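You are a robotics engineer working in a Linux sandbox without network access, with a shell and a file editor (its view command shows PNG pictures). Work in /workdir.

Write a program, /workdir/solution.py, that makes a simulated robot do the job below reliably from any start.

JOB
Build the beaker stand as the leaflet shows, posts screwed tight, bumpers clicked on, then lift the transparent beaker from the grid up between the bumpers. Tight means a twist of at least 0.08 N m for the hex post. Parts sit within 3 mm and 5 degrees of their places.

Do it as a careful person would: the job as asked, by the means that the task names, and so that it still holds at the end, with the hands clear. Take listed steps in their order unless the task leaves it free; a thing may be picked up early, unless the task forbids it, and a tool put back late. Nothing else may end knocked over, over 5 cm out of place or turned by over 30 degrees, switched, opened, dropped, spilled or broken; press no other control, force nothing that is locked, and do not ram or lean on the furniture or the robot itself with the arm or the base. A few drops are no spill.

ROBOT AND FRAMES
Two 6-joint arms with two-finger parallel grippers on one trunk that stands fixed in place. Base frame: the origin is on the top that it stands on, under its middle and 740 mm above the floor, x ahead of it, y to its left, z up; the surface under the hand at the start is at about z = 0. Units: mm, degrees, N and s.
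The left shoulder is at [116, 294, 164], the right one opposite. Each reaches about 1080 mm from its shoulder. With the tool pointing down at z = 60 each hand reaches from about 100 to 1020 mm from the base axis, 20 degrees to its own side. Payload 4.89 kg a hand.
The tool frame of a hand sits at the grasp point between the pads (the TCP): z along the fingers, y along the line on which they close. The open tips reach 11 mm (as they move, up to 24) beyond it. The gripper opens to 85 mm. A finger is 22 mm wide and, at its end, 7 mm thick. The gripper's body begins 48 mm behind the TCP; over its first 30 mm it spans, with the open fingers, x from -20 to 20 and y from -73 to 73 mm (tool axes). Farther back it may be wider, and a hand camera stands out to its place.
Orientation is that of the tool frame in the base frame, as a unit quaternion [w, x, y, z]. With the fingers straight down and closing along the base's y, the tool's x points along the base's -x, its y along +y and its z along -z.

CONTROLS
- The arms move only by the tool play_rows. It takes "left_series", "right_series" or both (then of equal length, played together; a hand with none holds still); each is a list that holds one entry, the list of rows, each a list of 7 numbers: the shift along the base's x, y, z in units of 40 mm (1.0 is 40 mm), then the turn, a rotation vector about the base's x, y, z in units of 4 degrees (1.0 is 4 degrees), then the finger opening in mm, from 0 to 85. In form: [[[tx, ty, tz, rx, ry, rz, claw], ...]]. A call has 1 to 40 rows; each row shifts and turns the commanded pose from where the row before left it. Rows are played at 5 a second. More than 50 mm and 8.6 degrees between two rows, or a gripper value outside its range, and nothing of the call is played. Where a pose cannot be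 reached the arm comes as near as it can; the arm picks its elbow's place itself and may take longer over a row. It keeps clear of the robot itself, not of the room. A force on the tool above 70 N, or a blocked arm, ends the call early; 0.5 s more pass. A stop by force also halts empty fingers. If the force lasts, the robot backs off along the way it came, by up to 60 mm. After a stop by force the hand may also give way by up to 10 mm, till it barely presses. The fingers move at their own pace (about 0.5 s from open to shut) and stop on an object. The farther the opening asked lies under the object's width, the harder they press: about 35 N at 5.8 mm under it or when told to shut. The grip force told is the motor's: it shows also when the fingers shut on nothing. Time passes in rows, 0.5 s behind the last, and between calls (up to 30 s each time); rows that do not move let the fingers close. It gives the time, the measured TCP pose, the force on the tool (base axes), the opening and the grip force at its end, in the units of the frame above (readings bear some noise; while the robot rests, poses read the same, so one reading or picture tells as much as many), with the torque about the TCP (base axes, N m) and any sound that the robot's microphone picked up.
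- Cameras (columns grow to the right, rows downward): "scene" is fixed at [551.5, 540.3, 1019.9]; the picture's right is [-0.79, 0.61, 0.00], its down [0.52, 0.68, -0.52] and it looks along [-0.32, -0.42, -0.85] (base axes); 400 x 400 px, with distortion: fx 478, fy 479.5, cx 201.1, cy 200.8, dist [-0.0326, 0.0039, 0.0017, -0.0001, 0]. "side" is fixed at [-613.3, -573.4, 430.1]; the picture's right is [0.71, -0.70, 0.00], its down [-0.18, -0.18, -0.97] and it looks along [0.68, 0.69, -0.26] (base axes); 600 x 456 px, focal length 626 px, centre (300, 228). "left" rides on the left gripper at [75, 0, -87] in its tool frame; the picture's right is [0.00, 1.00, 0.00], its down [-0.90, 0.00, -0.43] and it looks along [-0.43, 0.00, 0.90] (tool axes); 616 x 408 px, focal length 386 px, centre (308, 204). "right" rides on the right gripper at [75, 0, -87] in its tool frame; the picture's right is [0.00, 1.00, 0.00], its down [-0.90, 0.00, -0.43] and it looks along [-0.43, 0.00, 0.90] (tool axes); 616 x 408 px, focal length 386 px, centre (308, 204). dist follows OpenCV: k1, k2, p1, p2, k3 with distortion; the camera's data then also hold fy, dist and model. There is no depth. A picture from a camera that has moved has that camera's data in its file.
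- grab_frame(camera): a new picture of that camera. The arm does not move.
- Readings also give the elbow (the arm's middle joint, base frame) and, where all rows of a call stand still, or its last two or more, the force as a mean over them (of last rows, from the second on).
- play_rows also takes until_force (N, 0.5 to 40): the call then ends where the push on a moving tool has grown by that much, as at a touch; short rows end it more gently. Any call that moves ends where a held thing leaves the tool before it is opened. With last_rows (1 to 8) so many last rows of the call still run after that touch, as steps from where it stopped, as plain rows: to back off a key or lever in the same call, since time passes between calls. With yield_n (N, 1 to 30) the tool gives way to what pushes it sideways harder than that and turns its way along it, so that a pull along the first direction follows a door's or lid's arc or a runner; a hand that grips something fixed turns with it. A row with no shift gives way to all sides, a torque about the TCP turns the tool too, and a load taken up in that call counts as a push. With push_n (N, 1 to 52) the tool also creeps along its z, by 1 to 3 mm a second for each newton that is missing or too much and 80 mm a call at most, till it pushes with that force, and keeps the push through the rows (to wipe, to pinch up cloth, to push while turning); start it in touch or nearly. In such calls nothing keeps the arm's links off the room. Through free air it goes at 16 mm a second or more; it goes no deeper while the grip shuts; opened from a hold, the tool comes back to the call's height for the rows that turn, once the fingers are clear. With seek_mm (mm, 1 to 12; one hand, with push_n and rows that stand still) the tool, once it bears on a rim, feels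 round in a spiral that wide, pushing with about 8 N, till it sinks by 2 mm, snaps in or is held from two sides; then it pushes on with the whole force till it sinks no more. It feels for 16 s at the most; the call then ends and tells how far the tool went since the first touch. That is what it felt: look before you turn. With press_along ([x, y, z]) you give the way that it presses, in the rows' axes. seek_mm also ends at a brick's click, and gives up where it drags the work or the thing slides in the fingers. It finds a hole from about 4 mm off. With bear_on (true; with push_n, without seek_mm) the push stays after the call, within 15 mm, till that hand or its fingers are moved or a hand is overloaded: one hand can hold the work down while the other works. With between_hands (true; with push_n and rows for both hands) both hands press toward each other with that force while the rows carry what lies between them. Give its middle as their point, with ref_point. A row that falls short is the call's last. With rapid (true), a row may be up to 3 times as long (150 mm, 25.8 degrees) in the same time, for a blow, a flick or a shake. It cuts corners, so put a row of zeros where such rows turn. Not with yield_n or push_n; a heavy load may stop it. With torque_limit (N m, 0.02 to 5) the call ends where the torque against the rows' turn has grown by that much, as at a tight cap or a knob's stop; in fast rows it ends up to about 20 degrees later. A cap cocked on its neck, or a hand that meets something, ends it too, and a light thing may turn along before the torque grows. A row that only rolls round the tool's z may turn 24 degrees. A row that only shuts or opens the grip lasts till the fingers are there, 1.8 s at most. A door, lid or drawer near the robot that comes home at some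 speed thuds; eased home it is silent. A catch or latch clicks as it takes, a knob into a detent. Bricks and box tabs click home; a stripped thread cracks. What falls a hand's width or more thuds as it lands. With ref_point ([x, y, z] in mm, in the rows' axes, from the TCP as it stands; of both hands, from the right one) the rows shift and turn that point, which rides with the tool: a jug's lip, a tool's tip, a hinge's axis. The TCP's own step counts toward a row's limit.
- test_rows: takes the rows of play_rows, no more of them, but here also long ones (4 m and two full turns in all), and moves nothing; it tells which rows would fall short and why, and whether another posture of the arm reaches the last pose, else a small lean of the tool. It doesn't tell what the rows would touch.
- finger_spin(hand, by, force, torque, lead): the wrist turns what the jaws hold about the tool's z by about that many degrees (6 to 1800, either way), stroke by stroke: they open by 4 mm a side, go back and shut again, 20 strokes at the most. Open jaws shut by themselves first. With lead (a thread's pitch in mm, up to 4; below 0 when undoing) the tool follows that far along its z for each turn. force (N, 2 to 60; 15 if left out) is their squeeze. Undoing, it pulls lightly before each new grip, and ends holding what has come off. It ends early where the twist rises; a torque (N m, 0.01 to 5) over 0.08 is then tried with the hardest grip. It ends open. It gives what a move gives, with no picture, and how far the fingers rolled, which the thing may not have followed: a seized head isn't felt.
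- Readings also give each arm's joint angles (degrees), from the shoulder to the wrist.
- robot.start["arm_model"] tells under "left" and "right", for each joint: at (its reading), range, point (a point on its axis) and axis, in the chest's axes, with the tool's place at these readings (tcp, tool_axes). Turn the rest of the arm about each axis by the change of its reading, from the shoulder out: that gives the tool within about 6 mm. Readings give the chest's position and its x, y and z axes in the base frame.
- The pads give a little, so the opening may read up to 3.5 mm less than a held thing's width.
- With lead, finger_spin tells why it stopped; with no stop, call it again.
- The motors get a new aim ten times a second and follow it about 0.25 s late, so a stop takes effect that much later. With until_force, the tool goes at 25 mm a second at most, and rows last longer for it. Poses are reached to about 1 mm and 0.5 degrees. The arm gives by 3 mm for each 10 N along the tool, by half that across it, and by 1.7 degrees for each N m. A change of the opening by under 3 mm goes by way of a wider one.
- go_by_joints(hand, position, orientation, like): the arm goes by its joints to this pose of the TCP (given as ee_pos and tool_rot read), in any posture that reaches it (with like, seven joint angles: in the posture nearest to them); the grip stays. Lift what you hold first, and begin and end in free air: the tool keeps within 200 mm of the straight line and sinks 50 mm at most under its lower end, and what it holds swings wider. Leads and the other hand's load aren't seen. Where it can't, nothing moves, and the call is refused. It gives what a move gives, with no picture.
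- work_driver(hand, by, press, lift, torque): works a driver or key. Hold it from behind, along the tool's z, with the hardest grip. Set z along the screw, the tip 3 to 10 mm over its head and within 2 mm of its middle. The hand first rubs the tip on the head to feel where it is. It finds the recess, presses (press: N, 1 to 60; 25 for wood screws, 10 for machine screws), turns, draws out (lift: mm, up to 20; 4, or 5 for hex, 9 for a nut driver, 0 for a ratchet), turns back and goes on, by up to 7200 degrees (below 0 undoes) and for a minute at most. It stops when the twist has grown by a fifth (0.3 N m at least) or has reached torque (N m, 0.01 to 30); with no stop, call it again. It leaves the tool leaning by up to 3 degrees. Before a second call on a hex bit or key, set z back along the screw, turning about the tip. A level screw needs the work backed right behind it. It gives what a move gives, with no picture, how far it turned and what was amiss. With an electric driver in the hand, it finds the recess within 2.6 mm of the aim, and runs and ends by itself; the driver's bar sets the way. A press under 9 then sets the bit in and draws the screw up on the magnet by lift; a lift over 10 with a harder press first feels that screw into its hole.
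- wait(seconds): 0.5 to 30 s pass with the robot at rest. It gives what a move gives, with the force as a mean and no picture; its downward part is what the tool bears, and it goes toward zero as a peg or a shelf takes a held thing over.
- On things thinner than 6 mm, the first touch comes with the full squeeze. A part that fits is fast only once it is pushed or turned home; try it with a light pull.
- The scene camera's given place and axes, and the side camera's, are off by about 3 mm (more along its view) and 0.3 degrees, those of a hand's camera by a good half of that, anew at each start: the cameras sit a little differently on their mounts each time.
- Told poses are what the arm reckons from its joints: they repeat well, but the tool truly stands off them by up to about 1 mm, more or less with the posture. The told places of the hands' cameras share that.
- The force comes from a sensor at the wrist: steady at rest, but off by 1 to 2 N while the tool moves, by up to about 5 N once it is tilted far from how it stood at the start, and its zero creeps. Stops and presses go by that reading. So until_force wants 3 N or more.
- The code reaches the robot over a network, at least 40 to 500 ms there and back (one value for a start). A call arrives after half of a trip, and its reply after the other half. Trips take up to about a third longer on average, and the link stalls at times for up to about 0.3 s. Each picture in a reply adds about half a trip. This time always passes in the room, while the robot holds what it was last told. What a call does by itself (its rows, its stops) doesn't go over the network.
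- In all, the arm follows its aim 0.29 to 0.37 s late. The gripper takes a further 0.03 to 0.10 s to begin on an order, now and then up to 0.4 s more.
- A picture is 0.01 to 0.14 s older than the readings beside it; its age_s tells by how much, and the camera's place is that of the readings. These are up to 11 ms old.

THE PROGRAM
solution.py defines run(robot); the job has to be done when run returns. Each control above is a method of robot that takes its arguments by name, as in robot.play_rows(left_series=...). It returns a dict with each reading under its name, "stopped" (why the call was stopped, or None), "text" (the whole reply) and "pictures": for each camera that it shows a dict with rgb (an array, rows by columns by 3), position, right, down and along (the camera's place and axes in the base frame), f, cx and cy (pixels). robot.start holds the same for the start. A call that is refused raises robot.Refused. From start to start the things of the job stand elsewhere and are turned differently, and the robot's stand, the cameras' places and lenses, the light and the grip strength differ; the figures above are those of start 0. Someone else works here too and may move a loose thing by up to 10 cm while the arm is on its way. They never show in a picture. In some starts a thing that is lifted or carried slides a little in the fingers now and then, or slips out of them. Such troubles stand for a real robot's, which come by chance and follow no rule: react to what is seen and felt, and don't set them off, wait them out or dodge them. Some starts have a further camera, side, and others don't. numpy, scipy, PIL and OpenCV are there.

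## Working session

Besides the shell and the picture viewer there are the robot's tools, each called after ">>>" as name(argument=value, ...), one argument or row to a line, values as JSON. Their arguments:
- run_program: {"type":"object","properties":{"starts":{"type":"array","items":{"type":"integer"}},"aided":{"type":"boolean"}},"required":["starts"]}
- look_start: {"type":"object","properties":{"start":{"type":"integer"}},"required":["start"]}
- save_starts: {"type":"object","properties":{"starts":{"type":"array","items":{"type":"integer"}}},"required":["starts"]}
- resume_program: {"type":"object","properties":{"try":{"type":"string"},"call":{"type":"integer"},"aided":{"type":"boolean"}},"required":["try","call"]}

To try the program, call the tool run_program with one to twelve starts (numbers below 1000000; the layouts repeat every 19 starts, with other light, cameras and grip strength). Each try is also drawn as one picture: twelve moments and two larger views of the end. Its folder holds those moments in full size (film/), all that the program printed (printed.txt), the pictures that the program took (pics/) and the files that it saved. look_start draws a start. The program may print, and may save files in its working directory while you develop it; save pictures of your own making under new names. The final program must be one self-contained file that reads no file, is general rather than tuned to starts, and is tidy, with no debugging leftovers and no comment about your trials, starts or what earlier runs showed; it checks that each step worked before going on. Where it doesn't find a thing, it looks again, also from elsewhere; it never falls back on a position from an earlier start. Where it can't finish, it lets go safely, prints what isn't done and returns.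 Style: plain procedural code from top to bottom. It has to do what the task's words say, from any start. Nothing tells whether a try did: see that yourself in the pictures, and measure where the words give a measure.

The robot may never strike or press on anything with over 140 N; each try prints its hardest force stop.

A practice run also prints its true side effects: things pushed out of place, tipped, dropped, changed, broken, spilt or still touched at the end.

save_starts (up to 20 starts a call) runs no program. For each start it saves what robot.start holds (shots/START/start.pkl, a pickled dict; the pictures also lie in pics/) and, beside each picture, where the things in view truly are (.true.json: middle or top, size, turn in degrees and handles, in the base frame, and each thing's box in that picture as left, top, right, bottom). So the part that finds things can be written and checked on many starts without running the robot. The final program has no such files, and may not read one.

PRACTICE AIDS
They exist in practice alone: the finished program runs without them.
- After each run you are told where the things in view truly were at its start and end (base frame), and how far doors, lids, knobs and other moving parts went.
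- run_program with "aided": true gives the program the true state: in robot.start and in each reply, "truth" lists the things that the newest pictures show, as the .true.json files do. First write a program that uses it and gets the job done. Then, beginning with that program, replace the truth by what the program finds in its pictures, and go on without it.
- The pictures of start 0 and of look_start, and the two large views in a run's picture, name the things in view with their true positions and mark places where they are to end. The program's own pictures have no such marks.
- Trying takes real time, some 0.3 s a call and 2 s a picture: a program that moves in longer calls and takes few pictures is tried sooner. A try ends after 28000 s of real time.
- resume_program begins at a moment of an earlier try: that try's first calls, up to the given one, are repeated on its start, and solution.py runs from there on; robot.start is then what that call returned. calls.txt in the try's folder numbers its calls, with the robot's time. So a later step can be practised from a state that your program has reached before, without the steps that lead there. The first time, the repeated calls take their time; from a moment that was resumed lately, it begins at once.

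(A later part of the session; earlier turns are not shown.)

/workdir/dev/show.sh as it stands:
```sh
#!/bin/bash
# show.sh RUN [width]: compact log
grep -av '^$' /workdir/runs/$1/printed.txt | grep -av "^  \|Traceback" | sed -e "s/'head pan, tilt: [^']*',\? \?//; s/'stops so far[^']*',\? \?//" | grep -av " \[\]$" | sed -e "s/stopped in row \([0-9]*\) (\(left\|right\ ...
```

>>> run_program(
  starts=[30,34,21,32,37,19,20,26],
  aided=true,
)

```text
start 30: the program ran to its end; ended at 1747 s after 840 calls; force stops 0; side effects: none; picture: runs/026_start30/film.png
truly, at the start (base frame, mm): brass spacer middle [494.0, -13.0, 35.0], turned -84.0 degrees; brass spacer middle [539.0, 68.0, 35.0], turned -77.0 degrees; brass spacer middle [106.0, 201.0, 35.0], turned 1.0 degrees; brass spacer middle [479.0, 50.0, 35.0], turned -131.0 degrees; plain deck middle [404.0, 338.0, 25.0], turned -64.0 degrees; pinned deck middle [435.0, -371.0, 20.0], turned -107.0 degrees; small transparent beaker middle [353.0, -173.0, 72.0], turned 35.0 degrees; hex post middle [285.0, 145.0, 44.0], turned -90.0 degrees; hex post middle [340.0, 145.0, 44.0], turned -90.0 degrees; hex post middle [395.0, 145.0, 44.0], turned -90.0 degrees; hex post middle [450.0, 145.0, 44.0], turned -90.0 degrees; guide bumper middle [190.0, 26.0, 11.0], turned -79.0 degrees; guide bumper middle [238.0, 26.0, 11.0], turned -115.0 degrees; guide bumper middle [211.0, -84.0, 11.0], turned 94.0 degrees; guide bumper middle [254.0, -187.0, 11.0], turned -81.0 degrees; parts bin middle [648.0, 460.0, 63.0], turned -86.0 degrees
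truly, at the end (base frame, mm): brass spacer middle [419.0, 50.0, 110.0], turned -115.0 degrees; brass spacer middle [317.0, -51.0, 110.0], turned -93.0 degrees; brass spacer middle [419.0, -51.0, 110.0], turned -175.0 degrees; plain deck middle [369.0, 0.0, 82.0], turned -90.0 degrees; pinned deck middle [369.0, 0.0, 145.0], turned -90.0 degrees; small transparent beaker middle [355.0, -12.0, 180.0], turned 44.0 degrees; hex post middle [419.0, -51.0, 51.0], turned -150.0 degrees; hex post middle [419.0, 51.0, 51.0], turned -151.0 degrees; hex post middle [317.0, -51.0, 51.0], turned -150.0 degrees; guide bumper middle [368.0, 43.0, 151.0], turned -49.0 degrees; guide bumper middle [411.0, 0.0, 151.0], turned -99.0 degrees; guide bumper middle [369.0, -42.0, 151.0], turned 147.0 degrees; guide bumper middle [326.0, 0.0, 151.0], turned -96.0 degrees; parts bin middle [648.0, 460.0, 63.0], turned -86.0 degrees; tape measure middle [688.0, -420.0, 33.0], turned -65.0 degrees; kitchen roll middle [698.0, -770.0, 115.0], turned -90.0 degrees
48.8] t0 y15 s0.51 moved [ 1.3  0.2 -1.2]
[795]   resighted verify bumper [367.4  42.3 148.4] t0 y29 s0.51 moved [ 0.5  0.7 -1.6]
[795]   resighted verify bumper [367.8 -42.9 148.9] t0 y14 s0.51 moved [ 0.8 -0.7 -1.1]
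[795]   resighted verify bumper [325.   -0.5 148.9] t0 y-15 s0.53 moved [-0.2 -0.2 -1.1]
[795] FETCH t1658 beaker [ 367.5 -163.1   91.5] t0 y34 s0.30
[809] stock cpu155 beaker [ 366.9 -163.2   92.2] t0 y35 s0.29
[813]   resighted grasp beaker [ 366.9 -163.1   92.2] t0 y35 s0.23 moved [0.1 0.1 0. ]
[815]   hold right [ 312.8 -200.2   86.6] lean [-0.2 -0.1] yaw 35 beaker [-65.6   0.   54.3] ax [0.001, -0.004, -1.0] w17.2
[816]   seat [0. 0.]
[822]    ['lower'] r [320.8, -46.8, 194.5] F [0.0, -0.4, 0.2] o 17.2 ['stopped in row 40 (right hand): the force on the tool changed by as mu']
[822]   seated right [320.8 -46.8 194.5] lean [-0.1 -0.3] yaw 45 off [0.5 0.3 1.3] False nudge [0. 0. 0.]
[824]   verify
[838]   resighted verify beaker [367.3   0.  198. ] t0 y44 s0.32 moved [0.3 0.3 0.3]
The stand is built and the beaker stands on it.
cpu 155 pictures 164 calls 840 rss 989

start 34: the program ran to its end; ended at 2145 s after 996 calls; force stops 0; side effects: none; picture: runs/026_start34/film.png
truly, at the start (base frame, mm): brass spacer middle [108.0, 72.0, 35.0], turned 31.0 degrees; brass spacer middle [172.0, 122.0, 35.0], turned -104.0 degrees; brass spacer middle [220.0, 104.0, 35.0], turned -87.0 degrees; brass spacer middle [165.0, 180.0, 35.0], turned 66.0 degrees; plain deck middle [377.0, 292.0, 25.0], turned 158.0 degrees; pinned deck middle [388.0, -420.0, 22.0], turned 92.0 degrees; small transparent beaker middle [353.0, -223.0, 72.0], turned 35.0 degrees; hex post middle [286.0, 95.0, 44.0], turned -90.0 degrees; hex post middle [341.0, 95.0, 44.0], turned -90.0 degrees; hex post middle [396.0, 95.0, 44.0], turned -90.0 degrees; hex post middle [451.0, 95.0, 44.0], turned -90.0 degrees; guide bumper middle [211.0, -12.0, 11.0], turned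 164.0 degrees; guide bumper middle [189.0, -109.0, 11.0], turned -63.0 degrees; guide bumper middle [266.0, -83.0, 11.0], turned -115.0 degrees; guide bumper middle [213.0, -151.0, 11.0], turned 102.0 degrees; tape measure middle [688.0, -470.0, 33.0], turned -65.0 degrees
truly, at the end (base frame, mm): brass spacer middle [318.0, 1.0, 110.0], turned -14.0 degrees; brass spacer middle [419.0, 1.0, 110.0], turned -104.0 degrees; brass spacer middle [419.0, -101.0, 110.0], turned -176.0 degrees; brass spacer middle [317.0, -101.0, 110.0], turned 51.0 degrees; plain deck middle [368.0, -51.0, 82.0], turned 90.0 degrees; pinned deck middle [369.0, -50.0, 145.0], turned -90.0 degrees; small transparent beaker middle [353.0, -223.0, 72.0], turned 35.0 degrees; hex post middle [317.0, -101.0, 51.0], turned -90.0 degrees; hex post middle [419.0, -101.0, 51.0], turned -150.0 degrees; hex post middle [317.0, 1.0, 51.0], turned -150.0 degrees; guide bumper middle [369.0, -8.0, 151.0], turned 179.0 degrees; guide bumper middle [326.0, -50.0, 151.0], turned -92.0 degrees; guide bumper middle [411.0, -51.0, 152.0], turned -94.0 degrees; guide bumper middle [368.0, -93.0, 151.0], turned -48.0 degrees; parts bin middle [648.0, 410.0, 63.0], turned -86.0 degrees; tape measure middle [688.0, -470.0, 33.0], turned -65.0 degrees

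[926]   recover
[926] FETCH t2013 bumper [411.4 -51.6 150.5] t0 y0 s0.55
[938] stock cpu207 bumper [411.3 -51.3 152. ] t1 y-0 s0.53
Trying again: there is no room to take hold of the bumper
[940]   recover
[940] FETCH t2040 bumper [411.3 -51.3 152. ] t1 y-0 s0.53
[952] stock cpu211 bumper [411.4 -51.5 150.2] t1 y-0 s0.55
Trying again: there is no room to take hold of the bumper
[954]   recover
[954] FETCH t2066 bumper [411.4 -51.5 150.2] t1 y-0 s0.55
[966] stock cpu216 bumper [411.3 -51.4 150.5] t0 y-0 s0.53
Trying again: there is no room to take hold of the bumper
[968]   recover
[968] FETCH t2093 bumper [411.3 -51.4 150.5] t0 y-0 s0.53
[980] stock cpu220 bumper [411.4 -51.1 151.8] t1 y-0 s0.52
Trying again: there is no room to take hold of the bumper
[982]   recover
[982] FETCH t2119 bumper [411.4 -51.1 151.8] t1 y-0 s0.52
[994] stock cpu224 bumper [411.4 -51.6 150.3] t0 y-0 s0.55
Trying again: there is no room to take hold of the bumper
[996]   recover
Stopped: too many tries with the bumper
[996]   recover
Not done: 1 x bumper, 1 x beaker
cpu 226 pictures 197 calls 996 rss 991

start 21: the program ran to its end; ended at 2164 s after 1016 calls; force stops 0; side effects: none; picture: runs/026_start21/film.png
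truly, at the start (base frame, mm): brass spacer middle [121.0, 52.0, 35.0], turned 115.0 degrees; brass spacer middle [113.0, 93.0, 35.0], turned 34.0 degrees; brass spacer middle [140.0, -83.0, 35.0], turned -152.0 degrees; brass spacer middle [430.0, 23.0, 35.0], turned 0.0 degrees; plain deck middle [285.0, 377.0, 23.0], turned 114.0 degrees; pinned deck middle [392.0, -356.0, 20.0], turned -170.0 degrees; small transparent beaker middle [306.0, -175.0, 72.0], turned 34.0 degrees; hex post middle [236.0, 145.0, 44.0], turned -90.0 degrees; hex post middle [310.0, 182.0, 44.0], turned -88.0 degrees; hex post middle [346.0, 145.0, 44.0], turned -90.0 degrees; hex post middle [391.0, 131.0, 44.0], turned -77.0 degrees; guide bumper middle [167.0, 49.0, 11.0], turned -95.0 degrees; guide bumper middle [296.0, 93.0, 11.0], turned -89.0 degrees; guide bumper middle [190.0, -87.0, 11.0], turned 74.0 degrees; guide bumper middle [131.0, -173.0, 11.0], turned 5.0 degrees; leaflet middle [590.0, -25.0, 133.0], turned -91.0 degrees
truly, at the end (base frame, mm): brass spacer middle [267.0, -50.0, 110.0], turned 160.0 degrees; brass spacer middle [267.0, 50.0, 110.0], turned 139.0 degrees; brass spacer middle [369.0, 51.0, 110.0], turned -77.0 degrees; brass spacer middle [368.0, -51.0, 110.0], turned -135.0 degrees; plain deck middle [319.0, 0.0, 82.0], turned -90.0 degrees; pinned deck middle [318.0, 0.0, 145.0], turned -90.0 degrees; small transparent beaker middle [306.0, -175.0, 72.0], turned 34.0 degrees; hex post middle [267.0, -51.0, 51.0], turned -90.0 degrees; hex post middle [267.0, 51.0, 51.0], turned -150.0 degrees; hex post middle [369.0, -51.0, 51.0], turned -90.0 degrees; hex post middle [369.0, 51.0, 51.0], turned -90.0 degrees; guide bumper middle [275.0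, 0.0, 151.0], turned -78.0 degrees; guide bumper middle [318.0, -42.0, 151.0], turned -44.0 degrees; guide bumper middle [360.0, 0.0, 151.0], turned 30.0 degrees; guide bumper middle [318.0, 43.0, 152.0], turned 18.0 degrees; parts bin middle [598.0, 460.0, 63.0], turned -86.0 degrees
6]   recover
[946] FETCH t2033 bumper [317.6  42.8 150.9] t1 y-0 s0.52
[958] stock cpu211 bumper [317.   43.1 151.2] t1 y0 s0.51
Trying again: there is no room to take hold of the bumper
[960]   recover
[960] FETCH t2060 bumper [317.   43.1 151.2] t1 y0 s0.51
[972] stock cpu216 bumper [317.7  42.9 151. ] t1 y0 s0.56
Trying again: there is no room to take hold of the bumper
[974]   recover
[974] FETCH t2086 bumper [317.7  42.9 151. ] t1 y0 s0.56
[986] stock cpu220 bumper [317.6  42.9 150.9] t1 y-0 s0.55
Trying again: there is no room to take hold of the bumper
[988]   recover
[988] FETCH t2112 bumper [317.6  42.9 150.9] t1 y-0 s0.55
[1000] stock cpu224 bumper [317.1  43.  151.5] t1 y-0 s0.52
Trying again: there is no room to take hold of the bumper
[1002]   recover
[1002] FETCH t2138 bumper [317.1  43.  151.5] t1 y-0 s0.52
[1014] stock cpu229 bumper [317.5  43.  150.5] t0 y-0 s0.56
Trying again: there is no room to take hold of the bumper
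[1016]   recover
Stopped: too many tries with the bumper
[1016]   recover
Not done: 1 x bumper, 1 x beaker
cpu 231 pictures 200 calls 1016 rss 992

start 32: the program ran to its end; ended at 2148 s after 1135 calls; force stops 0; side effects: none; picture: runs/026_start32/film.png
truly, at the start (base frame, mm): brass spacer middle [445.0, 88.0, 20.0], turned 31.0 degrees; brass spacer middle [73.0, 46.0, 35.0], turned -153.0 degrees; brass spacer middle [574.0, 181.0, 35.0], turned -120.0 degrees; brass spacer middle [479.0, 250.0, 35.0], turned -177.0 degrees; plain deck middle [282.0, 318.0, 21.0], turned -70.0 degrees; pinned deck middle [405.0, -385.0, 21.0], turned -5.0 degrees; small transparent beaker middle [360.0, -170.0, 72.0], turned 33.0 degrees; hex post middle [285.0, 145.0, 44.0], turned -90.0 degrees; hex post middle [340.0, 145.0, 44.0], turned -90.0 degrees; hex post middle [395.0, 145.0, 44.0], turned -90.0 degrees; hex post middle [476.0, 193.0, 44.0], turned -88.0 degrees; guide bumper middle [180.0, 9.0, 11.0], turned 120.0 degrees; guide bumper middle [247.0, 86.0, 11.0], turned -47.0 degrees; guide bumper middle [205.0, -57.0, 11.0], turned -94.0 degrees; guide bumper middle [260.0, -166.0, 11.0], turned -115.0 degrees; leaflet middle [656.0, -94.0, 133.0], turned -98.0 degrees
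truly, at the end (base frame, mm): brass spacer middle [419.0, -50.0, 110.0], turned -1.0 degrees; brass spacer middle [317.0, 51.0, 110.0], turned 28.0 degrees; brass spacer middle [317.0, -51.0, 110.0], turned -149.0 degrees; brass spacer middle [419.0, 51.0, 110.0], turned 138.0 degrees; plain deck middle [368.0, 0.0, 82.0], turned -89.0 degrees; pinned deck middle [368.0, 1.0, 145.0], turned 90.0 degrees; small transparent beaker middle [360.0, -170.0, 72.0], turned 33.0 degrees; hex post middle [317.0, 51.0, 51.0], turned -150.0 degrees; hex post middle [419.0, -51.0, 51.0], turned -149.0 degrees; hex post middle [317.0, -51.0, 51.0], turned -150.0 degrees; hex post middle [419.0, 51.0, 51.0], turned -30.0 degrees; guide bumper middle [368.0, 43.0, 151.0], turned 150.0 degrees; guide bumper middle [-14.0, 158.0, 8.0], turned -161.0 degrees; guide bumper middle [410.0, 1.0, 152.0], turned -135.0 degrees; guide bumper middle [368.0, -42.0, 151.0], turned -100.0 degrees; parts bin middle [648.0, 460.0, 63.0], turned -86.0 degrees
cover
[1065] FETCH t2024 bumper [410.1   1.  151.2] t0 y-0 s0.48
[1077] stock cpu228 bumper [410.1   0.4 150.2] t1 y-0 s0.55
Trying again: there is no room to take hold of the bumper
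[1079]   recover
[1079] FETCH t2049 bumper [410.1   0.4 150.2] t1 y-0 s0.55
[1091] stock cpu233 bumper [410.1   0.5 150.6] t1 y0 s0.55
Trying again: there is no room to take hold of the bumper
[1093]   recover
[1093] FETCH t2074 bumper [410.1   0.5 150.6] t1 y0 s0.55
[1105] stock cpu238 bumper [410.2   1.1 151.3] t0 y0 s0.52
Trying again: there is no room to take hold of the bumper
[1107]   recover
[1107] FETCH t2099 bumper [410.2   1.1 151.3] t0 y0 s0.52
[1119] stock cpu243 bumper [410.    0.7 149.8] t1 y0 s0.53
Trying again: there is no room to take hold of the bumper
[1121]   recover
[1121] FETCH t2123 bumper [410.    0.7 149.8] t1 y0 s0.53
[1133] stock cpu247 bumper [409.9   0.4 150.8] t0 y0 s0.54
Trying again: there is no room to take hold of the bumper
[1135]   recover
Stopped: too many tries with the bumper
[1135]   recover
Not done: 2 x bumper, 1 x beaker
cpu 249 pictures 231 calls 1135 rss 991

start 37: the program ran to its end; ended at 2163 s after 1031 calls; force stops 0; side effects: none; picture: runs/026_start37/film.png
truly, at the start (base frame, mm): brass spacer middle [190.0, 107.0, 35.0], turned 94.0 degrees; brass spacer middle [154.0, 104.0, 35.0], turned 0.0 degrees; brass spacer middle [82.0, -88.0, 35.0], turned -85.0 degrees; brass spacer middle [160.0, -33.0, 35.0], turned 55.0 degrees; plain deck middle [410.0, 284.0, 25.0], turned -104.0 degrees; pinned deck middle [399.0, -404.0, 25.0], turned -70.0 degrees; small transparent beaker middle [359.0, -226.0, 72.0], turned 37.0 degrees; hex post middle [286.0, 95.0, 44.0], turned -90.0 degrees; hex post middle [341.0, 95.0, 44.0], turned -90.0 degrees; hex post middle [396.0, 95.0, 44.0], turned -90.0 degrees; hex post middle [529.0, 29.0, 10.0], turned 79.0 degrees; guide bumper middle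 [186.0, -143.0, 11.0], turned 1.0 degrees; guide bumper middle [273.0, 2.0, 11.0], turned -93.0 degrees; guide bumper middle [257.0, -122.0, 11.0], turned -81.0 degrees; guide bumper middle [217.0, -207.0, 11.0], turned 34.0 degrees; leaflet middle [641.0, 72.0, 133.0], turned -92.0 degrees
truly, at the end (base frame, mm): brass spacer middle [418.0, 1.0, 110.0], turned 49.0 degrees; brass spacer middle [317.0, -100.0, 110.0], turned 0.0 degrees; brass spacer middle [318.0, 1.0, 110.0], turned -130.0 degrees; brass spacer middle [419.0, -101.0, 110.0], turned 40.0 degrees; plain deck middle [368.0, -50.0, 82.0], turned 90.0 degrees; pinned deck middle [368.0, -50.0, 145.0], turned 90.0 degrees; small transparent beaker middle [359.0, -226.0, 72.0], turned 37.0 degrees; hex post middle [317.0, 1.0, 51.0], turned -90.0 degrees; hex post middle [419.0, -101.0, 51.0], turned -150.0 degrees; hex post middle [317.0, -101.0, 51.0], turned -150.0 degrees; hex post middle [419.0, 1.0, 51.0], turned 22.0 degrees; guide bumper middle [368.0, -92.0, 151.0], turned -14.0 degrees; guide bumper middle [368.0, -7.0, 151.0], turned -153.0 degrees; guide bumper middle [411.0, -50.0, 152.0], turned -73.0 degrees; guide bumper middle [326.0, -50.0, 151.0], turned 61.0 degrees; parts bin middle [648.0, 410.0, 63.0], turned -86.0 degrees
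  recover
[961] FETCH t2035 bumper [411.5 -49.8 151. ] t1 y0 s0.52
[973] stock cpu214 bumper [411.5 -49.9 151.9] t1 y0 s0.52
Trying again: there is no room to take hold of the bumper
[975]   recover
[975] FETCH t2061 bumper [411.5 -49.9 151.9] t1 y0 s0.52
[987] stock cpu219 bumper [411.5 -49.7 150.8] t2 y0 s0.53
Trying again: there is no room to take hold of the bumper
[989]   recover
[989] FETCH t2087 bumper [411.5 -49.7 150.8] t2 y0 s0.53
[1001] stock cpu223 bumper [411.3 -49.7 151.2] t0 y-0 s0.54
Trying again: there is no room to take hold of the bumper
[1003]   recover
[1003] FETCH t2112 bumper [411.3 -49.7 151.2] t0 y-0 s0.54
[1015] stock cpu227 bumper [411.5 -49.9 152. ] t1 y-0 s0.53
Trying again: there is no room to take hold of the bumper
[1017]   recover
[1017] FETCH t2137 bumper [411.5 -49.9 152. ] t1 y-0 s0.53
[1029] stock cpu232 bumper [411.4 -49.8 151.4] t1 y-0 s0.55
Trying again: there is no room to take hold of the bumper
[1031]   recover
Stopped: too many tries with the bumper
[1031]   recover
Not done: 1 x bumper, 1 x beaker
cpu 234 pictures 202 calls 1031 rss 1013

start 19: the program did not end by itself; ended at 1230 s after 483 calls; force stops 0; side effects: bs deck is still touched; picture: runs/026_start19/film.png
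truly, at the start (base frame, mm): brass spacer middle [337.0, 233.0, 41.0], turned -5.0 degrees; brass spacer middle [157.0, 58.0, 35.0], turned -178.0 degrees; brass spacer middle [381.0, 83.0, 35.0], turned -76.0 degrees; brass spacer middle [62.0, 190.0, 35.0], turned -82.0 degrees; plain deck middle [261.0, 432.0, 22.0], turned -170.0 degrees; pinned deck middle [274.0, -330.0, 22.0], turned -129.0 degrees; small transparent beaker middle [253.0, -123.0, 72.0], turned 35.0 degrees; hex post middle [186.0, 195.0, 44.0], turned -90.0 degrees; hex post middle [241.0, 195.0, 44.0], turned -90.0 degrees; hex post middle [279.0, 187.0, 44.0], turned 70.0 degrees; hex post middle [351.0, 195.0, 44.0], turned -90.0 degrees; guide bumper middle [108.0, 135.0, 11.0], turned -40.0 degrees; guide bumper middle [161.0, 104.0, 11.0], turned -154.0 degrees; guide bumper middle [119.0, 25.0, 11.0], turned -117.0 degrees; guide bumper middle [119.0, -77.0, 11.0], turned 86.0 degrees; parts bin middle [548.0, 510.0, 63.0], turned -86.0 degrees
truly, at the end (base frame, mm): brass spacer middle [217.0, -1.0, 110.0], turned -34.0 degrees; brass spacer middle [319.0, 0.0, 110.0], turned -134.0 degrees; brass spacer middle [319.0, 101.0, 110.0], turned -121.0 degrees; brass spacer middle [217.0, 101.0, 110.0], turned -157.0 degrees; plain deck middle [269.0, 50.0, 82.0], turned 90.0 degrees; pinned deck middle [269.0, 50.0, 183.0], turned -90.0 degrees; small transparent beaker middle [253.0, -123.0, 72.0], turned 35.0 degrees; hex post middle [217.0, 101.0, 51.0], turned -91.0 degrees; hex post middle [319.0, 101.0, 51.0], turned -151.0 degrees; hex post middle [319.0, -1.0, 51.0], turned 29.0 degrees; hex post middle [217.0, -1.0, 51.0], turned -90.0 degrees; guide bumper middle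 [108.0, 135.0, 11.0], turned -40.0 degrees; guide bumper middle [404.0, 327.0, 11.0], turned -94.0 degrees; guide bumper middle [119.0, 25.0, 11.0], turned -117.0 degrees; guide bumper middle [119.0, -77.0, 11.0], turned 86.0 degrees; leaflet middle [549.0, 132.0, 133.0], turned -98.0 degrees
as muc']
[386]   seated left [319.5 101.9 113.8] lean [0.2 0.4] yaw -45 off [0.2 0.1 0.6] False nudge [0.  0.6 0. ]
[388] FETCH t1044 spacer [336.9 233.9  39.3] t0 y0 s0.40
[400] stock cpu96 bumper [403.9 327.6   9.5] t0 y0 s0.55; spacer [337.  233.8  39.7] t0 y0 s0.43
[404]   resighted grasp spacer [336.7 233.5  39.7] t0 y1 s0.42 moved [-0.3 -0.3  0. ]
[406]   hold left [337.3 233.4  44.1] lean [-0.1  0. ] yaw -15 spacer [ 0.5  0.  38.9] ax [-0.0, 0.0, -1.0] w17.6
[407]   seat [-50.8 -50.8]
[412]   inhand spacer [218.5  -0.5 159.3] t0 y-30 s0.00 slid [ 0. -0. -1.] truth-c [-0.5 -0.5 -0.3] yaw -35.0 tilt 0
[414]    ['lower'] l [218.5, -0.4, 114.0] F [1.3, -0.2, 1.3] o 17.6 ['stopped in row 30 (left hand): the force on the tool changed by as muc']
[414]   seated left [218.5  -0.4 114. ] lean [ 0.3 -0.1] yaw -45 off [0.3 0.4 1. ] False nudge [0.  0.6 0. ]
[416] FETCH t1100 spacer [ 61.8 189.9  33.1] t0 y0 s0.45
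[428] stock cpu99 bumper [108.5 135.1   9.4] t0 y0 s0.58; spacer [ 62.2 190.1  33.6] t0 y0 s0.45
[432]   resighted grasp spacer [ 62.2 189.8  33.6] t0 y-4 s0.44 moved [-0.1 -0.4  0. ]
[434]   hold left [ 63.4 188.1  39. ] lean [10.4  6.2] yaw -60 spacer [-6.2 -0.  39.5] ax [0.21, -0.0, -0.978] w17.9
[435]   seat [-50.8  50.8]
[440]   inhand spacer [218.  101.6 159.1] t0 y-75 s0.00 slid [ 0.2  0.  -1. ] truth-c [ 0.  -0.6 -0.1] yaw -157.0 tilt 0
[442]    ['lower'] l [215.7, 99.5, 115.0] F [1.3, -0.6, 1.4] o 17.9 ['stopped in row 29 (left hand): the force on the tool changed by as muc']
[442]   seated left [215.7  99.5 115. ] lean [ 8.9 -8.5] yaw -135 off [-0.3 -0.1  1.1] False nudge [0.  0.6 0. ]
[444]   verify
[456]   resighted verify spacer [319.6  -0.1 109.5] t0 y44 s0.39 moved [0.1 0.4 0. ]
[456]   resighted verify spacer [319.1 101.5 109.1] t0 y-45 s0.40 moved [ 0.   0.3 -0.4]
[456]   resighted verify spacer [217.9  -0.8 109.1] t0 y-30 s0.43 moved [ 0.1  0.1 -0.5]
[456]   resighted verify spacer [217.1 101.2 109. ] t0 y-75 s0.44 moved [-0.4  0.5 -0.5]
[456] FETCH t1173 pinned deck [ 274.6 -328.7   16.3] t7 y-38 s0.42
[470] stock cpu101 pinned deck [ 274.2 -329.    17.3] t8 y-38 s0.48
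[474]   resighted grasp pinned deck [ 274.7 -329.5   17.3] t8 y-38 s0.52 moved [ 0.5 -0.5  0. ]
[476]   hold right [ 328.5 -375.2   37.3] lean [ 7.6 -0.2] yaw 52 pinned deck [-0.1 69.1 25.7] ax [-0.003, -0.002, -1.0] w2.8
[477]   seat [0. 0.]
[480]    ['hover_over'] r [336.6, 22.0, 233.6] F [0.4, -0.2, -1.7] o 3.1 ['the right upper arm leant on something, up to 6 N']

start 20: the program ran to its end; ended at 2403 s after 1117 calls; force stops 0; side effects: none; picture: runs/026_start20/film.png
truly, at the start (base frame, mm): brass spacer middle [517.0, 90.0, 35.0], turned 50.0 degrees; brass spacer middle [148.0, -14.0, 35.0], turned -139.0 degrees; brass spacer middle [468.0, -22.0, 35.0], turned -93.0 degrees; brass spacer middle [475.0, 289.0, 35.0], turned -51.0 degrees; plain deck middle [266.0, 229.0, 20.0], turned 121.0 degrees; pinned deck middle [374.0, -462.0, 24.0], turned -148.0 degrees; small transparent beaker middle [353.0, -273.0, 72.0], turned 35.0 degrees; hex post middle [286.0, 45.0, 44.0], turned -90.0 degrees; hex post middle [341.0, 45.0, 44.0], turned -90.0 degrees; hex post middle [342.0, -16.0, 22.0], turned 3.0 degrees; hex post middle [451.0, 45.0, 44.0], turned -90.0 degrees; guide bumper middle [203.0, -77.0, 11.0], turned -98.0 degrees; guide bumper middle [261.0, -20.0, 11.0], turned -90.0 degrees; guide bumper middle [257.0, -193.0, 11.0], turned 165.0 degrees; guide bumper middle [206.0, -123.0, 11.0], turned -66.0 degrees; leaflet middle [665.0, -129.0, 133.0], turned -86.0 degrees
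truly, at the end (base frame, mm): brass spacer middle [317.0, -150.0, 110.0], turned 34.0 degrees; brass spacer middle [418.0, -49.0, 110.0], turned -123.0 degrees; brass spacer middle [418.0, -151.0, 110.0], turned -153.0 degrees; brass spacer middle [317.0, -50.0, 110.0], turned -133.0 degrees; plain deck middle [367.0, -100.0, 82.0], turned 90.0 degrees; pinned deck middle [368.0, -101.0, 145.0], turned -90.0 degrees; small transparent beaker middle [353.0, -273.0, 72.0], turned 35.0 degrees; hex post middle [317.0, -49.0, 51.0], turned -89.0 degrees; hex post middle [419.0, -151.0, 51.0], turned -150.0 degrees; hex post middle [419.0, -49.0, 51.0], turned -29.0 degrees; hex post middle [317.0, -151.0, 51.0], turned -89.0 degrees; guide bumper middle [326.0, -101.0, 151.0], turned -128.0 degrees; guide bumper middle [411.0, -101.0, 152.0], turned -126.0 degrees; guide bumper middle [369.0, -58.0, 151.0], turned -165.0 degrees; guide bumper middle [368.0, -143.0, 152.0], turned -87.0 degrees; parts bin middle [648.0, 360.0, 63.0], turned -86.0 degrees
[ 368.5 -262.    90.8] t0 y35 s0.30; bumper [ 411.3 -100.3  151.9] t2 y0 s0.52; bumper [ 368.5 -142.6  151.6] t1 y-0 s0.49
Trying again: there is no room to take hold of the bumper
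[1075]   recover
[1075] FETCH t2322 bumper [ 411.3 -100.3  151.9] t2 y0 s0.52
[1087] stock cpu257 bumper [ 368.4 -143.2  150.4] t2 y-0 s0.53; bumper [ 411.2 -100.9  150.6] t1 y0 s0.52
Trying again: there is no room to take hold of the bumper
[1089]   recover
[1089] FETCH t2349 bumper [ 411.2 -100.9  150.6] t1 y0 s0.52
[1101] stock cpu261 bumper [ 368.3 -142.5  151.7] t1 y0 s0.54; bumper [ 410.9 -100.4  152. ] t1 y-0 s0.51
Trying again: there is no room to take hold of the bumper
[1103]   recover
[1103] FETCH t2376 bumper [ 368.3 -142.5  151.7] t1 y0 s0.54
[1115] stock cpu264 beaker [ 368.5 -262.    90.8] t0 y35 s0.30; bumper [ 411.2 -100.1  152. ] t2 y-0 s0.52; bumper [ 368.6 -142.4  151.6] t0 y-0 s0.50
Trying again: there is no room to take hold of the bumper
[1117]   recover
Stopped: too many tries with the bumper
[1117]   recover
Not done: 2 x bumper, 1 x beaker
cpu 267 pictures 225 calls 1117 rss 989

start 26: the program ran to its end; ended at 2429 s after 1078 calls; force stops 0; side effects: none; picture: runs/026_start26/film.png
truly, at the start (base frame, mm): brass spacer middle [517.0, 286.0, 35.0], turned -70.0 degrees; brass spacer middle [275.0, -36.0, 35.0], turned 144.0 degrees; brass spacer middle [57.0, 85.0, 35.0], turned -102.0 degrees; brass spacer middle [497.0, 35.0, 35.0], turned 10.0 degrees; plain deck middle [385.0, 405.0, 20.0], turned 78.0 degrees; pinned deck middle [334.0, -385.0, 21.0], turned 169.0 degrees; small transparent beaker middle [353.0, -173.0, 72.0], turned 35.0 degrees; hex post middle [286.0, 145.0, 44.0], turned -90.0 degrees; hex post middle [339.0, 173.0, 44.0], turned -38.0 degrees; hex post middle [409.0, 176.0, 44.0], turned -119.0 degrees; hex post middle [451.0, 145.0, 44.0], turned -90.0 degrees; guide bumper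 middle [239.0, 62.0, 11.0], turned -71.0 degrees; guide bumper middle [236.0, 21.0, 11.0], turned -114.0 degrees; guide bumper middle [210.0, -95.0, 11.0], turned -109.0 degrees; guide bumper middle [196.0, -145.0, 11.0], turned -67.0 degrees; parts bin middle [648.0, 460.0, 63.0], turned -86.0 degrees
truly, at the end (base frame, mm): brass spacer middle [317.0, -50.0, 110.0], turned -115.0 degrees; brass spacer middle [419.0, -51.0, 110.0], turned 174.0 degrees; brass spacer middle [317.0, 50.0, 110.0], turned 48.0 degrees; brass spacer middle [419.0, 51.0, 110.0], turned -20.0 degrees; plain deck middle [368.0, 0.0, 82.0], turned -90.0 degrees; pinned deck middle [368.0, 0.0, 145.0], turned -90.0 degrees; small transparent beaker middle [353.0, -173.0, 72.0], turned 35.0 degrees; hex post middle [419.0, 51.0, 51.0], turned -150.0 degrees; hex post middle [317.0, 51.0, 51.0], turned -90.0 degrees; hex post middle [317.0, -51.0, 51.0], turned -91.0 degrees; hex post middle [419.0, -51.0, 51.0], turned -151.0 degrees; guide bumper middle [368.0, 42.0, 151.0], turned -26.0 degrees; guide bumper middle [411.0, 0.0, 152.0], turned -158.0 degrees; guide bumper middle [368.0, -43.0, 151.0], turned -124.0 degrees; guide bumper middle [326.0, 0.0, 151.0], turned -97.0 degrees; parts bin middle [648.0, 460.0, 63.0], turned -86.0 degrees
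ecover
[1008] FETCH t2288 bumper [410.8  -0.1 151.5] t1 y0 s0.52
[1020] stock cpu242 bumper [411.1  -0.3 151.1] t1 y0 s0.52
Trying again: there is no room to take hold of the bumper
[1022]   recover
[1022] FETCH t2317 bumper [411.1  -0.3 151.1] t1 y0 s0.52
[1034] stock cpu246 bumper [411.1  -0.3 150.8] t1 y-0 s0.54
Trying again: there is no room to take hold of the bumper
[1036]   recover
[1036] FETCH t2345 bumper [411.1  -0.3 150.8] t1 y-0 s0.54
[1048] stock cpu250 bumper [410.9  -0.2 151.7] t1 y0 s0.53
Trying again: there is no room to take hold of the bumper
[1050]   recover
[1050] FETCH t2373 bumper [410.9  -0.2 151.7] t1 y0 s0.53
[1062] stock cpu253 bumper [411.2  -0.4 151.2] t1 y0 s0.53
Trying again: there is no room to take hold of the bumper
[1064]   recover
[1064] FETCH t2401 bumper [411.2  -0.4 151.2] t1 y0 s0.53
[1076] stock cpu257 bumper [411.2  -0.3 150.9] t1 y0 s0.54
Trying again: there is no room to take hold of the bumper
[1078]   recover
Stopped: too many tries with the bumper
[1078]   recover
Not done: 1 x bumper, 1 x beaker
cpu 259 pictures 218 calls 1078 rss 991
```

```bash
cd /workdir; tail -c 1500 runs/026_start19/printed.txt | cut -c1-250; tail -5 runs/026_start19/calls.txt; ls runs/026_start19; dmesg 2>/dev/null | tail -5; cat /sys/fs/cgroup/memory.events /sys/fs/cgroup/memory.peak /sys/fs/cgroup/memory.max 2>/dev/null; grep -a "leant" runs/*/printed.txt | cut -c1-220
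```

```text
  33.6] t0 y0 s0.45
[432]   resighted grasp spacer [ 62.2 189.8  33.6] t0 y-4 s0.44 moved [-0.1 -0.4  0. ]
[434]   hold left [ 63.4 188.1  39. ] lean [10.4  6.2] yaw -60 spacer [-6.2 -0.  39.5] ax [0.21, -0.0, -0.978] w17.9
[435]   seat [-50.8  50.8]
[440]   inhand spacer [218.  101.6 159.1] t0 y-75 s0.00 slid [ 0.2  0.  -1. ] truth-c [ 0.  -0.6 -0.1] yaw -157.0 tilt 0
[442]    ['lower'] l [215.7, 99.5, 115.0] F [1.3, -0.6, 1.4] o 17.9 ['stopped in row 29 (left hand): the force on the tool changed by as muc']
[442]   seated left [215.7  99.5 115. ] lean [ 8.9 -8.5] yaw -135 off [-0.3 -0.1  1.1] False nudge [0.  0.6 0. ]
[444]   verify
[456]   resighted verify spacer [319.6  -0.1 109.5] t0 y44 s0.39 moved [0.1 0.4 0. ]
[456]   resighted verify spacer [319.1 101.5 109.1] t0 y-45 s0.40 moved [ 0.   0.3 -0.4]
[456]   resighted verify spacer [217.9  -0.8 109.1] t0 y-30 s0.43 moved [ 0.1  0.1 -0.5]
[456]   resighted verify spacer [217.1 101.2 109. ] t0 y-75 s0.44 moved [-0.4  0.5 -0.5]
[456] FETCH t1173 pinned deck [ 274.6 -328.7   16.3] t7 y-38 s0.42
[470] stock cpu101 pinned deck [ 274.2 -329.    17.3] t8 y-38 s0.48
[474]   resighted grasp pinned deck [ 274.7 -329.5   17.3] t8 y-38 s0.52 moved [ 0.5 -0.5  0. ]
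[476]   hold right [ 328.5 -375.2   37.3] lean [ 7.6 -0.2] yaw 52 pinned deck [-0.1 69.1 25.7] ax [-0.003, -0.002, -1.0] w2.8
[477]   seat [0. 0.]
[480]    ['hover_over'] r [336.6, 22.0, 233.6] F [0.4, -0.2, -1.7] o 3.1 ['the right upper arm leant on something, up to 6 N']
479 1216.6 s test_rows
480 1225.6 s play_rows
481 1227.1 s play_rows
482 1229.5 s play_rows
483 1229.8 s grab_frame
calls.txt
film
film.png
pics
printed.txt
solution.py
runs/017_start2/printed.txt:[303]    ['hover_over'] l [288.8, 165.8, 177.4] F [-0.5, 0.3, -1.4] o 2.7 ['the left upper arm leant on something, up to 6 N']
runs/023_start0/printed.txt:[456]    ['hover_over'] r [335.0, 19.1, 234.4] F [-0.5, -0.3, -1.3] o 3.2 ['the right upper arm leant on something, up to 6 N']
runs/026_start19/printed.txt:[480]    ['hover_over'] r [336.6, 22.0, 233.6] F [0.4, -0.2, -1.7] o 3.1 ['the right upper arm leant on something, up to 6 N']
runs/026_start21/printed.txt:[306]    ['hover_over'] l [288.5, 165.5, 176.8] F [1.0, 0.3, -1.4] o 2.9 ['the left upper arm leant on something, up to 6 N']
```

```bash
cd /workdir && for s in 30 34 21 32 37 20 26; do echo "== $s"; dev/show.sh 026_start$s 190 | grep -a -A7 "INJECTED" | grep -av "resighted\|recover$" | head -18; done
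```

```text
== 30
[587] INJECTED DROP bumper row 8
[587]    ['hover_over'] r [341.9, 20.4, 240.0] F [0.4, 0.0, -0.1] o 0.0 ['heard: thud']
Trying again: the bumper slipped out of the fingers
[602] stock cpu126 beaker [ 366.7 -163.    91.4] t0 y35 s0.29; bumper [188.9  25.6  10.1] t0 y0 s0.53
[602] SURVEY ()
[625]   test: right: row 1, 2 (row 1: the arm can't take that pose from this posture; short by 20.0 mm and 0.0 degrees; no clear posture reach
[660] stock cpu127 beaker [ 366.7 -163.    91.4] t0 y35 s0.29; bumper [ 253.2 -187.4   10.7] t0 y0 s0.56; bumper [188.9  25.6  10.1] t0 y0 s0.53
--
[712] INJECTED DROP bumper row 11
Trying again: the bumper slipped out of the fingers
[725] stock cpu146 beaker [ 367.  -163.3   90.8] t0 y35 s0.30; bumper [ 253.3 -187.5   12.2] t0 y0 s0.54; bumper [346.1 -40.8 149.2] t0 y0 s0.52
[725] FETCH t1530 bumper [346.1 -40.8 149.2] t0 y0 s0.52
[737] stock cpu147 beaker [ 367.  -163.3   90.8] t0 y35 s0.30; bumper [346.2 -40.7 149. ] t0 y0 s0.51
[743]   hold right [346.8 -40.8 166.7] lean [0.1 0.4] yaw 15 bumper [ 0.3  0.  28.2] ax [0.006, 0.0, -1.0] w16.8
== 34
[491] INJECTED DROP bumper row 0
Trying again: the bumper slipped out of the fingers
[506] stock cpu95 beaker [ 369.3 -213.2   90.7] t0 y35 s0.30; bumper [411.3 -51.2 150.7] t0 y-0 s0.51; bumper [211.3 -13.9   9.5] t0 y0 s0.50
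[506] FETCH t1205 bumper [411.3 -51.2 150.7] t0 y-0 s0.51
[518] stock cpu97 bumper [411.4 -51.3 150.5] t0 y0 s0.55
Trying again: there is no room to take hold of the bumper
--
[572] INJECTED DROP bumper row 4
[572]    ['hover_over'] r [244.9, -139.0, 241.2] F [-0.2, -0.2, -0.4] o 0.0 ['heard: thud']
Trying again: the bumper slipped out of the fingers
[585] stock cpu106 beaker [ 369.8 -214.6   89.1] t0 y33 s0.25; bumper [187.9 -25.3   8.4] t88 y120 s0.58; bumper [ 189.4 -108.5   10.9] t0 y0 s0.56; bumper [411.2 -50.8 151.8] t1 y-0 s0.39
[585] FETCH t1349 bumper [187.9 -25.3   8.4] t88 y120 s0.58
[599] stock cpu107 bumper [ 189.6 -109.2   10. ] t0 y0 s0.59; bumper [188.  -26.2   7.5] t90 y121 s0.55
== 21
[553] INJECTED DROP bumper row 4
[553]    ['hover_over'] l [204.8, 46.4, 240.5] F [0.2, -0.3, -0.8] o 0.0 ['heard: thud']
Trying again: the bumper slipped out of the fingers
[566] stock cpu109 bumper [167.9  46.4   9.3] t0 y0 s0.57
[566] FETCH t1321 bumper [ 130.3 -173.1   10.9] t0 y0 s0.54
[580] stock cpu110 bumper [ 130.5 -173.1   10.8] t0 y0 s0.59
--
[593] INJECTED DROP bumper row 1
Trying again: the bumper slipped out of the fingers
[608] stock cpu112 beaker [ 289.7 -149.4   70.1] t0 y67 s0.19; bumper [167.5  46.4   9. ] t0 y0 s0.56; bumper [317.   42.9 150.5] t1 y0 s0.51
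[608] FETCH t1396 bumper [317.   42.9 150.5] t1 y0 s0.51
[620] stock cpu114 bumper [317.1  42.9 150.8] t1 y0 s0.54
Trying again: there is no room to take hold of the bumper
== 32
[539] INJECTED DROP bumper row 8
Trying again: the bumper slipped out of the fingers
[552] stock cpu94 beaker [ 374.5 -160.8   90.6] t0 y33 s0.29
[552] SURVEY ()
[613] stock cpu95 beaker [ 374.5 -160.8   90.6] t0 y33 s0.29; bumper [204.8 -57.4  10.4] t0 y0 s0.60; bumper [179.2   8.    9.6] t0 y0 s0.58; bumper [ 259.6 -166.5   10.1] t0 y0 s0.54
[613] stock cpu106 beaker [ 374.4 -160.2   91. ] t0 y34 s0.31; bumper [204.7 -57.3  10.2] t0 y0 s0.59; bumper [ 259.6 -166.4   10.8] t0 y0 s0.58; bumper [179.3   8.5  10.4] t0 y0 s0.58
[613] FETCH t1246 bumper [204.7 -57.3  10.2] t0 y0 s0.59
--
[638] INJECTED DROP bumper row 3
Trying again: the bumper slipped out of the fingers
[653] stock cpu110 beaker [ 374.7 -160.7   89.6] t0 y34 s0.26; bumper [410.   -0.1 150.5] t0 y0 s0.52
[653] SURVEY ()
[676]   test: right: row 1, 2 (row 1: the arm would meet the robot's body; short by 21.0 mm and 0.0 degrees; no clear posture reaches the last
[711] stock cpu111 beaker [ 374.7 -160.7   89.6] t0 y34 s0.26; bumper [179.5   8.8  10.2] t0 y0 s0.59; bumper [ 259.6 -166.4   10.8] t0 y0 s0.58; bumper [410.   -0.1 150.5] t0 y0 s0.52
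[711] stock cpu122 beaker [ 374.5 -160.3   91.3] t0 y33 s0.30; bumper [179.5   8.4  10.4] t0 y0 s0.61; bumper [ 259.8 -166.4   10.9] t0 y0 s0.57; bumper [410.   -0.2 151.6] t1 y-0 s0.52
== 37
[546] INJECTED DROP bumper row 5
Trying again: the bumper slipped out of the fingers
[561] stock cpu106 beaker [ 374.2 -215.4   89.9] t0 y37 s0.31; bumper [411.3 -49.9 150.5] t0 y-0 s0.51
[561] FETCH t1306 bumper [411.3 -49.9 150.5] t0 y-0 s0.51
[573] stock cpu108 bumper [411.4 -49.9 150.9] t1 y-0 s0.55
Trying again: there is no room to take hold of the bumper
== 20
[585] INJECTED DROP bumper row 2
Trying again: the bumper slipped out of the fingers
[598] stock cpu138 beaker [ 368.5 -262.1   90.7] t0 y35 s0.34; bumper [ 205.7 -122.9    9.7] t0 y0 s0.53; bumper [ 410.8 -100.8  150.6] t2 y-0 s0.51
[598] SURVEY ()
[659] stock cpu140 beaker [ 368.5 -262.1   90.7] t0 y35 s0.34; bumper [203.8 -77.6   9.5] t0 y0 s0.61; bumper [ 205.7 -122.9    9.7] t0 y0 s0.53; bumper [ 410.8 -100.8  150.6] t2 y-0 s0.51
[659] stock cpu154 beaker [ 368.4 -262.    90.7] t0 y35 s0.33; bumper [204.1 -77.4  10.6] t0 y0 s0.55; bumper [ 257.8 -192.6   10.8] t0 y0 s0.54; bumper [ 206.1 -122.7   10.6] t0 y0 s0.54; b
[659] FETCH t1506 bumper [ 411.  -100.7  152.1] t1 y-0 s0.51
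--
[726] INJECTED DROP bumper row 0
Trying again: the bumper slipped out of the fingers
[739] stock cpu168 beaker [ 368.5 -262.    90.8] t0 y35 s0.30; bumper [ 367.8 -142.6  151.8] t1 y-0 s0.50; bumper [ 410.8 -100.2  151.8] t2 y-0 s0.49; bumper [203.8 -77.   11.6] t0 y0 s0.48
[739] FETCH t1672 bumper [ 367.8 -142.6  151.8] t1 y-0 s0.50
[751] stock cpu169 beaker [ 368.5 -262.    90.8] t0 y35 s0.30; bumper [ 410.7 -100.1  151.9] t2 y-0 s0.53; bumper [ 367.8 -142.5  151.6] t1 y-0 s0.49
Trying again: there is no room to take hold of the bumper
== 26
[552] INJECTED DROP bumper row 3
Trying again: the bumper slipped out of the fingers
[565] stock cpu123 beaker [ 367.8 -162.9   90. ] t0 y35 s0.27; bumper [410.7  -0.5 151.1] t2 y-0 s0.51
[565] SURVEY ()
[626] stock cpu124 beaker [ 367.8 -162.9   90. ] t0 y35 s0.27; bumper [ 196.4 -145.5    9.8] t0 y0 s0.58; bumper [210.1 -95.3   9.7] t0 y0 s0.57; bumper [410.7  -0.5 151.1] t2 y-0 s0.51
[626] stock cpu135 beaker [ 368.1 -162.3   90.7] t0 y35 s0.29; bumper [210.5 -94.9  10.2] t0 y0 s0.55; bumper [ 196.8 -145.4   10.4] t0 y0 s0.55; bumper [410.7  -0.4 151.1] t2 y0 s0.54; bump
[626] FETCH t1482 bumper [410.7  -0.4 151.1] t2 y0 s0.54
```

```bash
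cd /workdir; ls runs/026_start32/film; dev/show.sh 026_start32 170 | grep -a -B6 -A2 "INJECTED" | head -24; grep -a -A8 "leant" runs/023_start0/printed.txt runs/026_start21/printed.txt runs/017_start2/printed.txt | grep -a "inhand" | cut -c1-220
```

```text
00_0s.png
01_38s.png
02_78s.png
03_118s.png
04_205s.png
05_430s.png
06_761s.png
07_1048s.png
08_1359s.png
09_1590s.png
10_1865s.png
11_2148s.png
[517]   resighted verify pinned deck [367.4  -0.3 138.8] t0 y180 s0.48 moved [0.1 0.1 0.5]
[517] FETCH t1138 bumper [246.1  85.8   9.4] t0 y0 s0.58
[529] stock cpu91 bumper [179.2   8.    9.6] t0 y0 s0.58; bumper [246.2  85.9   9.8] t0 y0 s0.58
[533]   resighted grasp bumper [246.3  86.    9.8] t0 y-1 s0.49 moved [0.1 0.1 0. ]
[535]   hold left [244.3  88.3  27.9] lean [-8.3 -8.5] yaw -45 bumper [ 2.9 -0.  28.6] ax [-0.206, -0.0, -0.979] w16.8
[536]   seat [41.9  0. ]
[539] INJECTED DROP bumper row 8
Trying again: the bumper slipped out of the fingers
[539]   recover
--
[613] stock cpu106 beaker [ 374.4 -160.2   91. ] t0 y34 s0.31; bumper [204.7 -57.3  10.2] t0 y0 s0.59; bumper [ 259.6 -166.4   10.8] t0 y0 s0.58; bumper [179.3   8.5  10.
[613] FETCH t1246 bumper [204.7 -57.3  10.2] t0 y0 s0.59
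[627] stock cpu108 bumper [179.5   8.8  10.2] t0 y0 s0.59; bumper [ 259.6 -166.4   10.8] t0 y0 s0.58; bumper [204.8 -57.4  10.5] t0 y0 s0.57
[631]   resighted grasp bumper [204.9 -57.1  10.5] t0 y-2 s0.49 moved [0.1 0.3 0. ]
[633]   hold right [205.2 -56.6  28.4] lean [0.2 0.1] yaw 45 bumper [ 0.7 -0.  28.4] ax [-0.002, -0.0, -1.0] w16.8
[634]   seat [41.9  0. ]
[638] INJECTED DROP bumper row 3
Trying again: the bumper slipped out of the fingers
[638]   recover
runs/023_start0/printed.txt-[459]   inhand pinned deck [267.1  50.8 178.3] t2 y-0 s0.00 slid [-0.3  0.4  5. ] truth-c [-0.1  0.2  5.7] yaw -90.0 tilt 2
runs/026_start21/printed.txt-[310]   inhand plain deck [316.8  -0.1 125.7] t0 y180 s0.00 slid [ 0.  -1.4  0.6] truth-c [0.2 0.1 6.3] yaw -90.0 tilt 0
runs/017_start2/printed.txt-[305]   inhand plain deck [316.5   3.  125.1] t1 y180 s0.00 slid [1.3 0.2 1.4] truth-c [ 0.5 -1.   5.9] yaw -90.0 tilt 1
```

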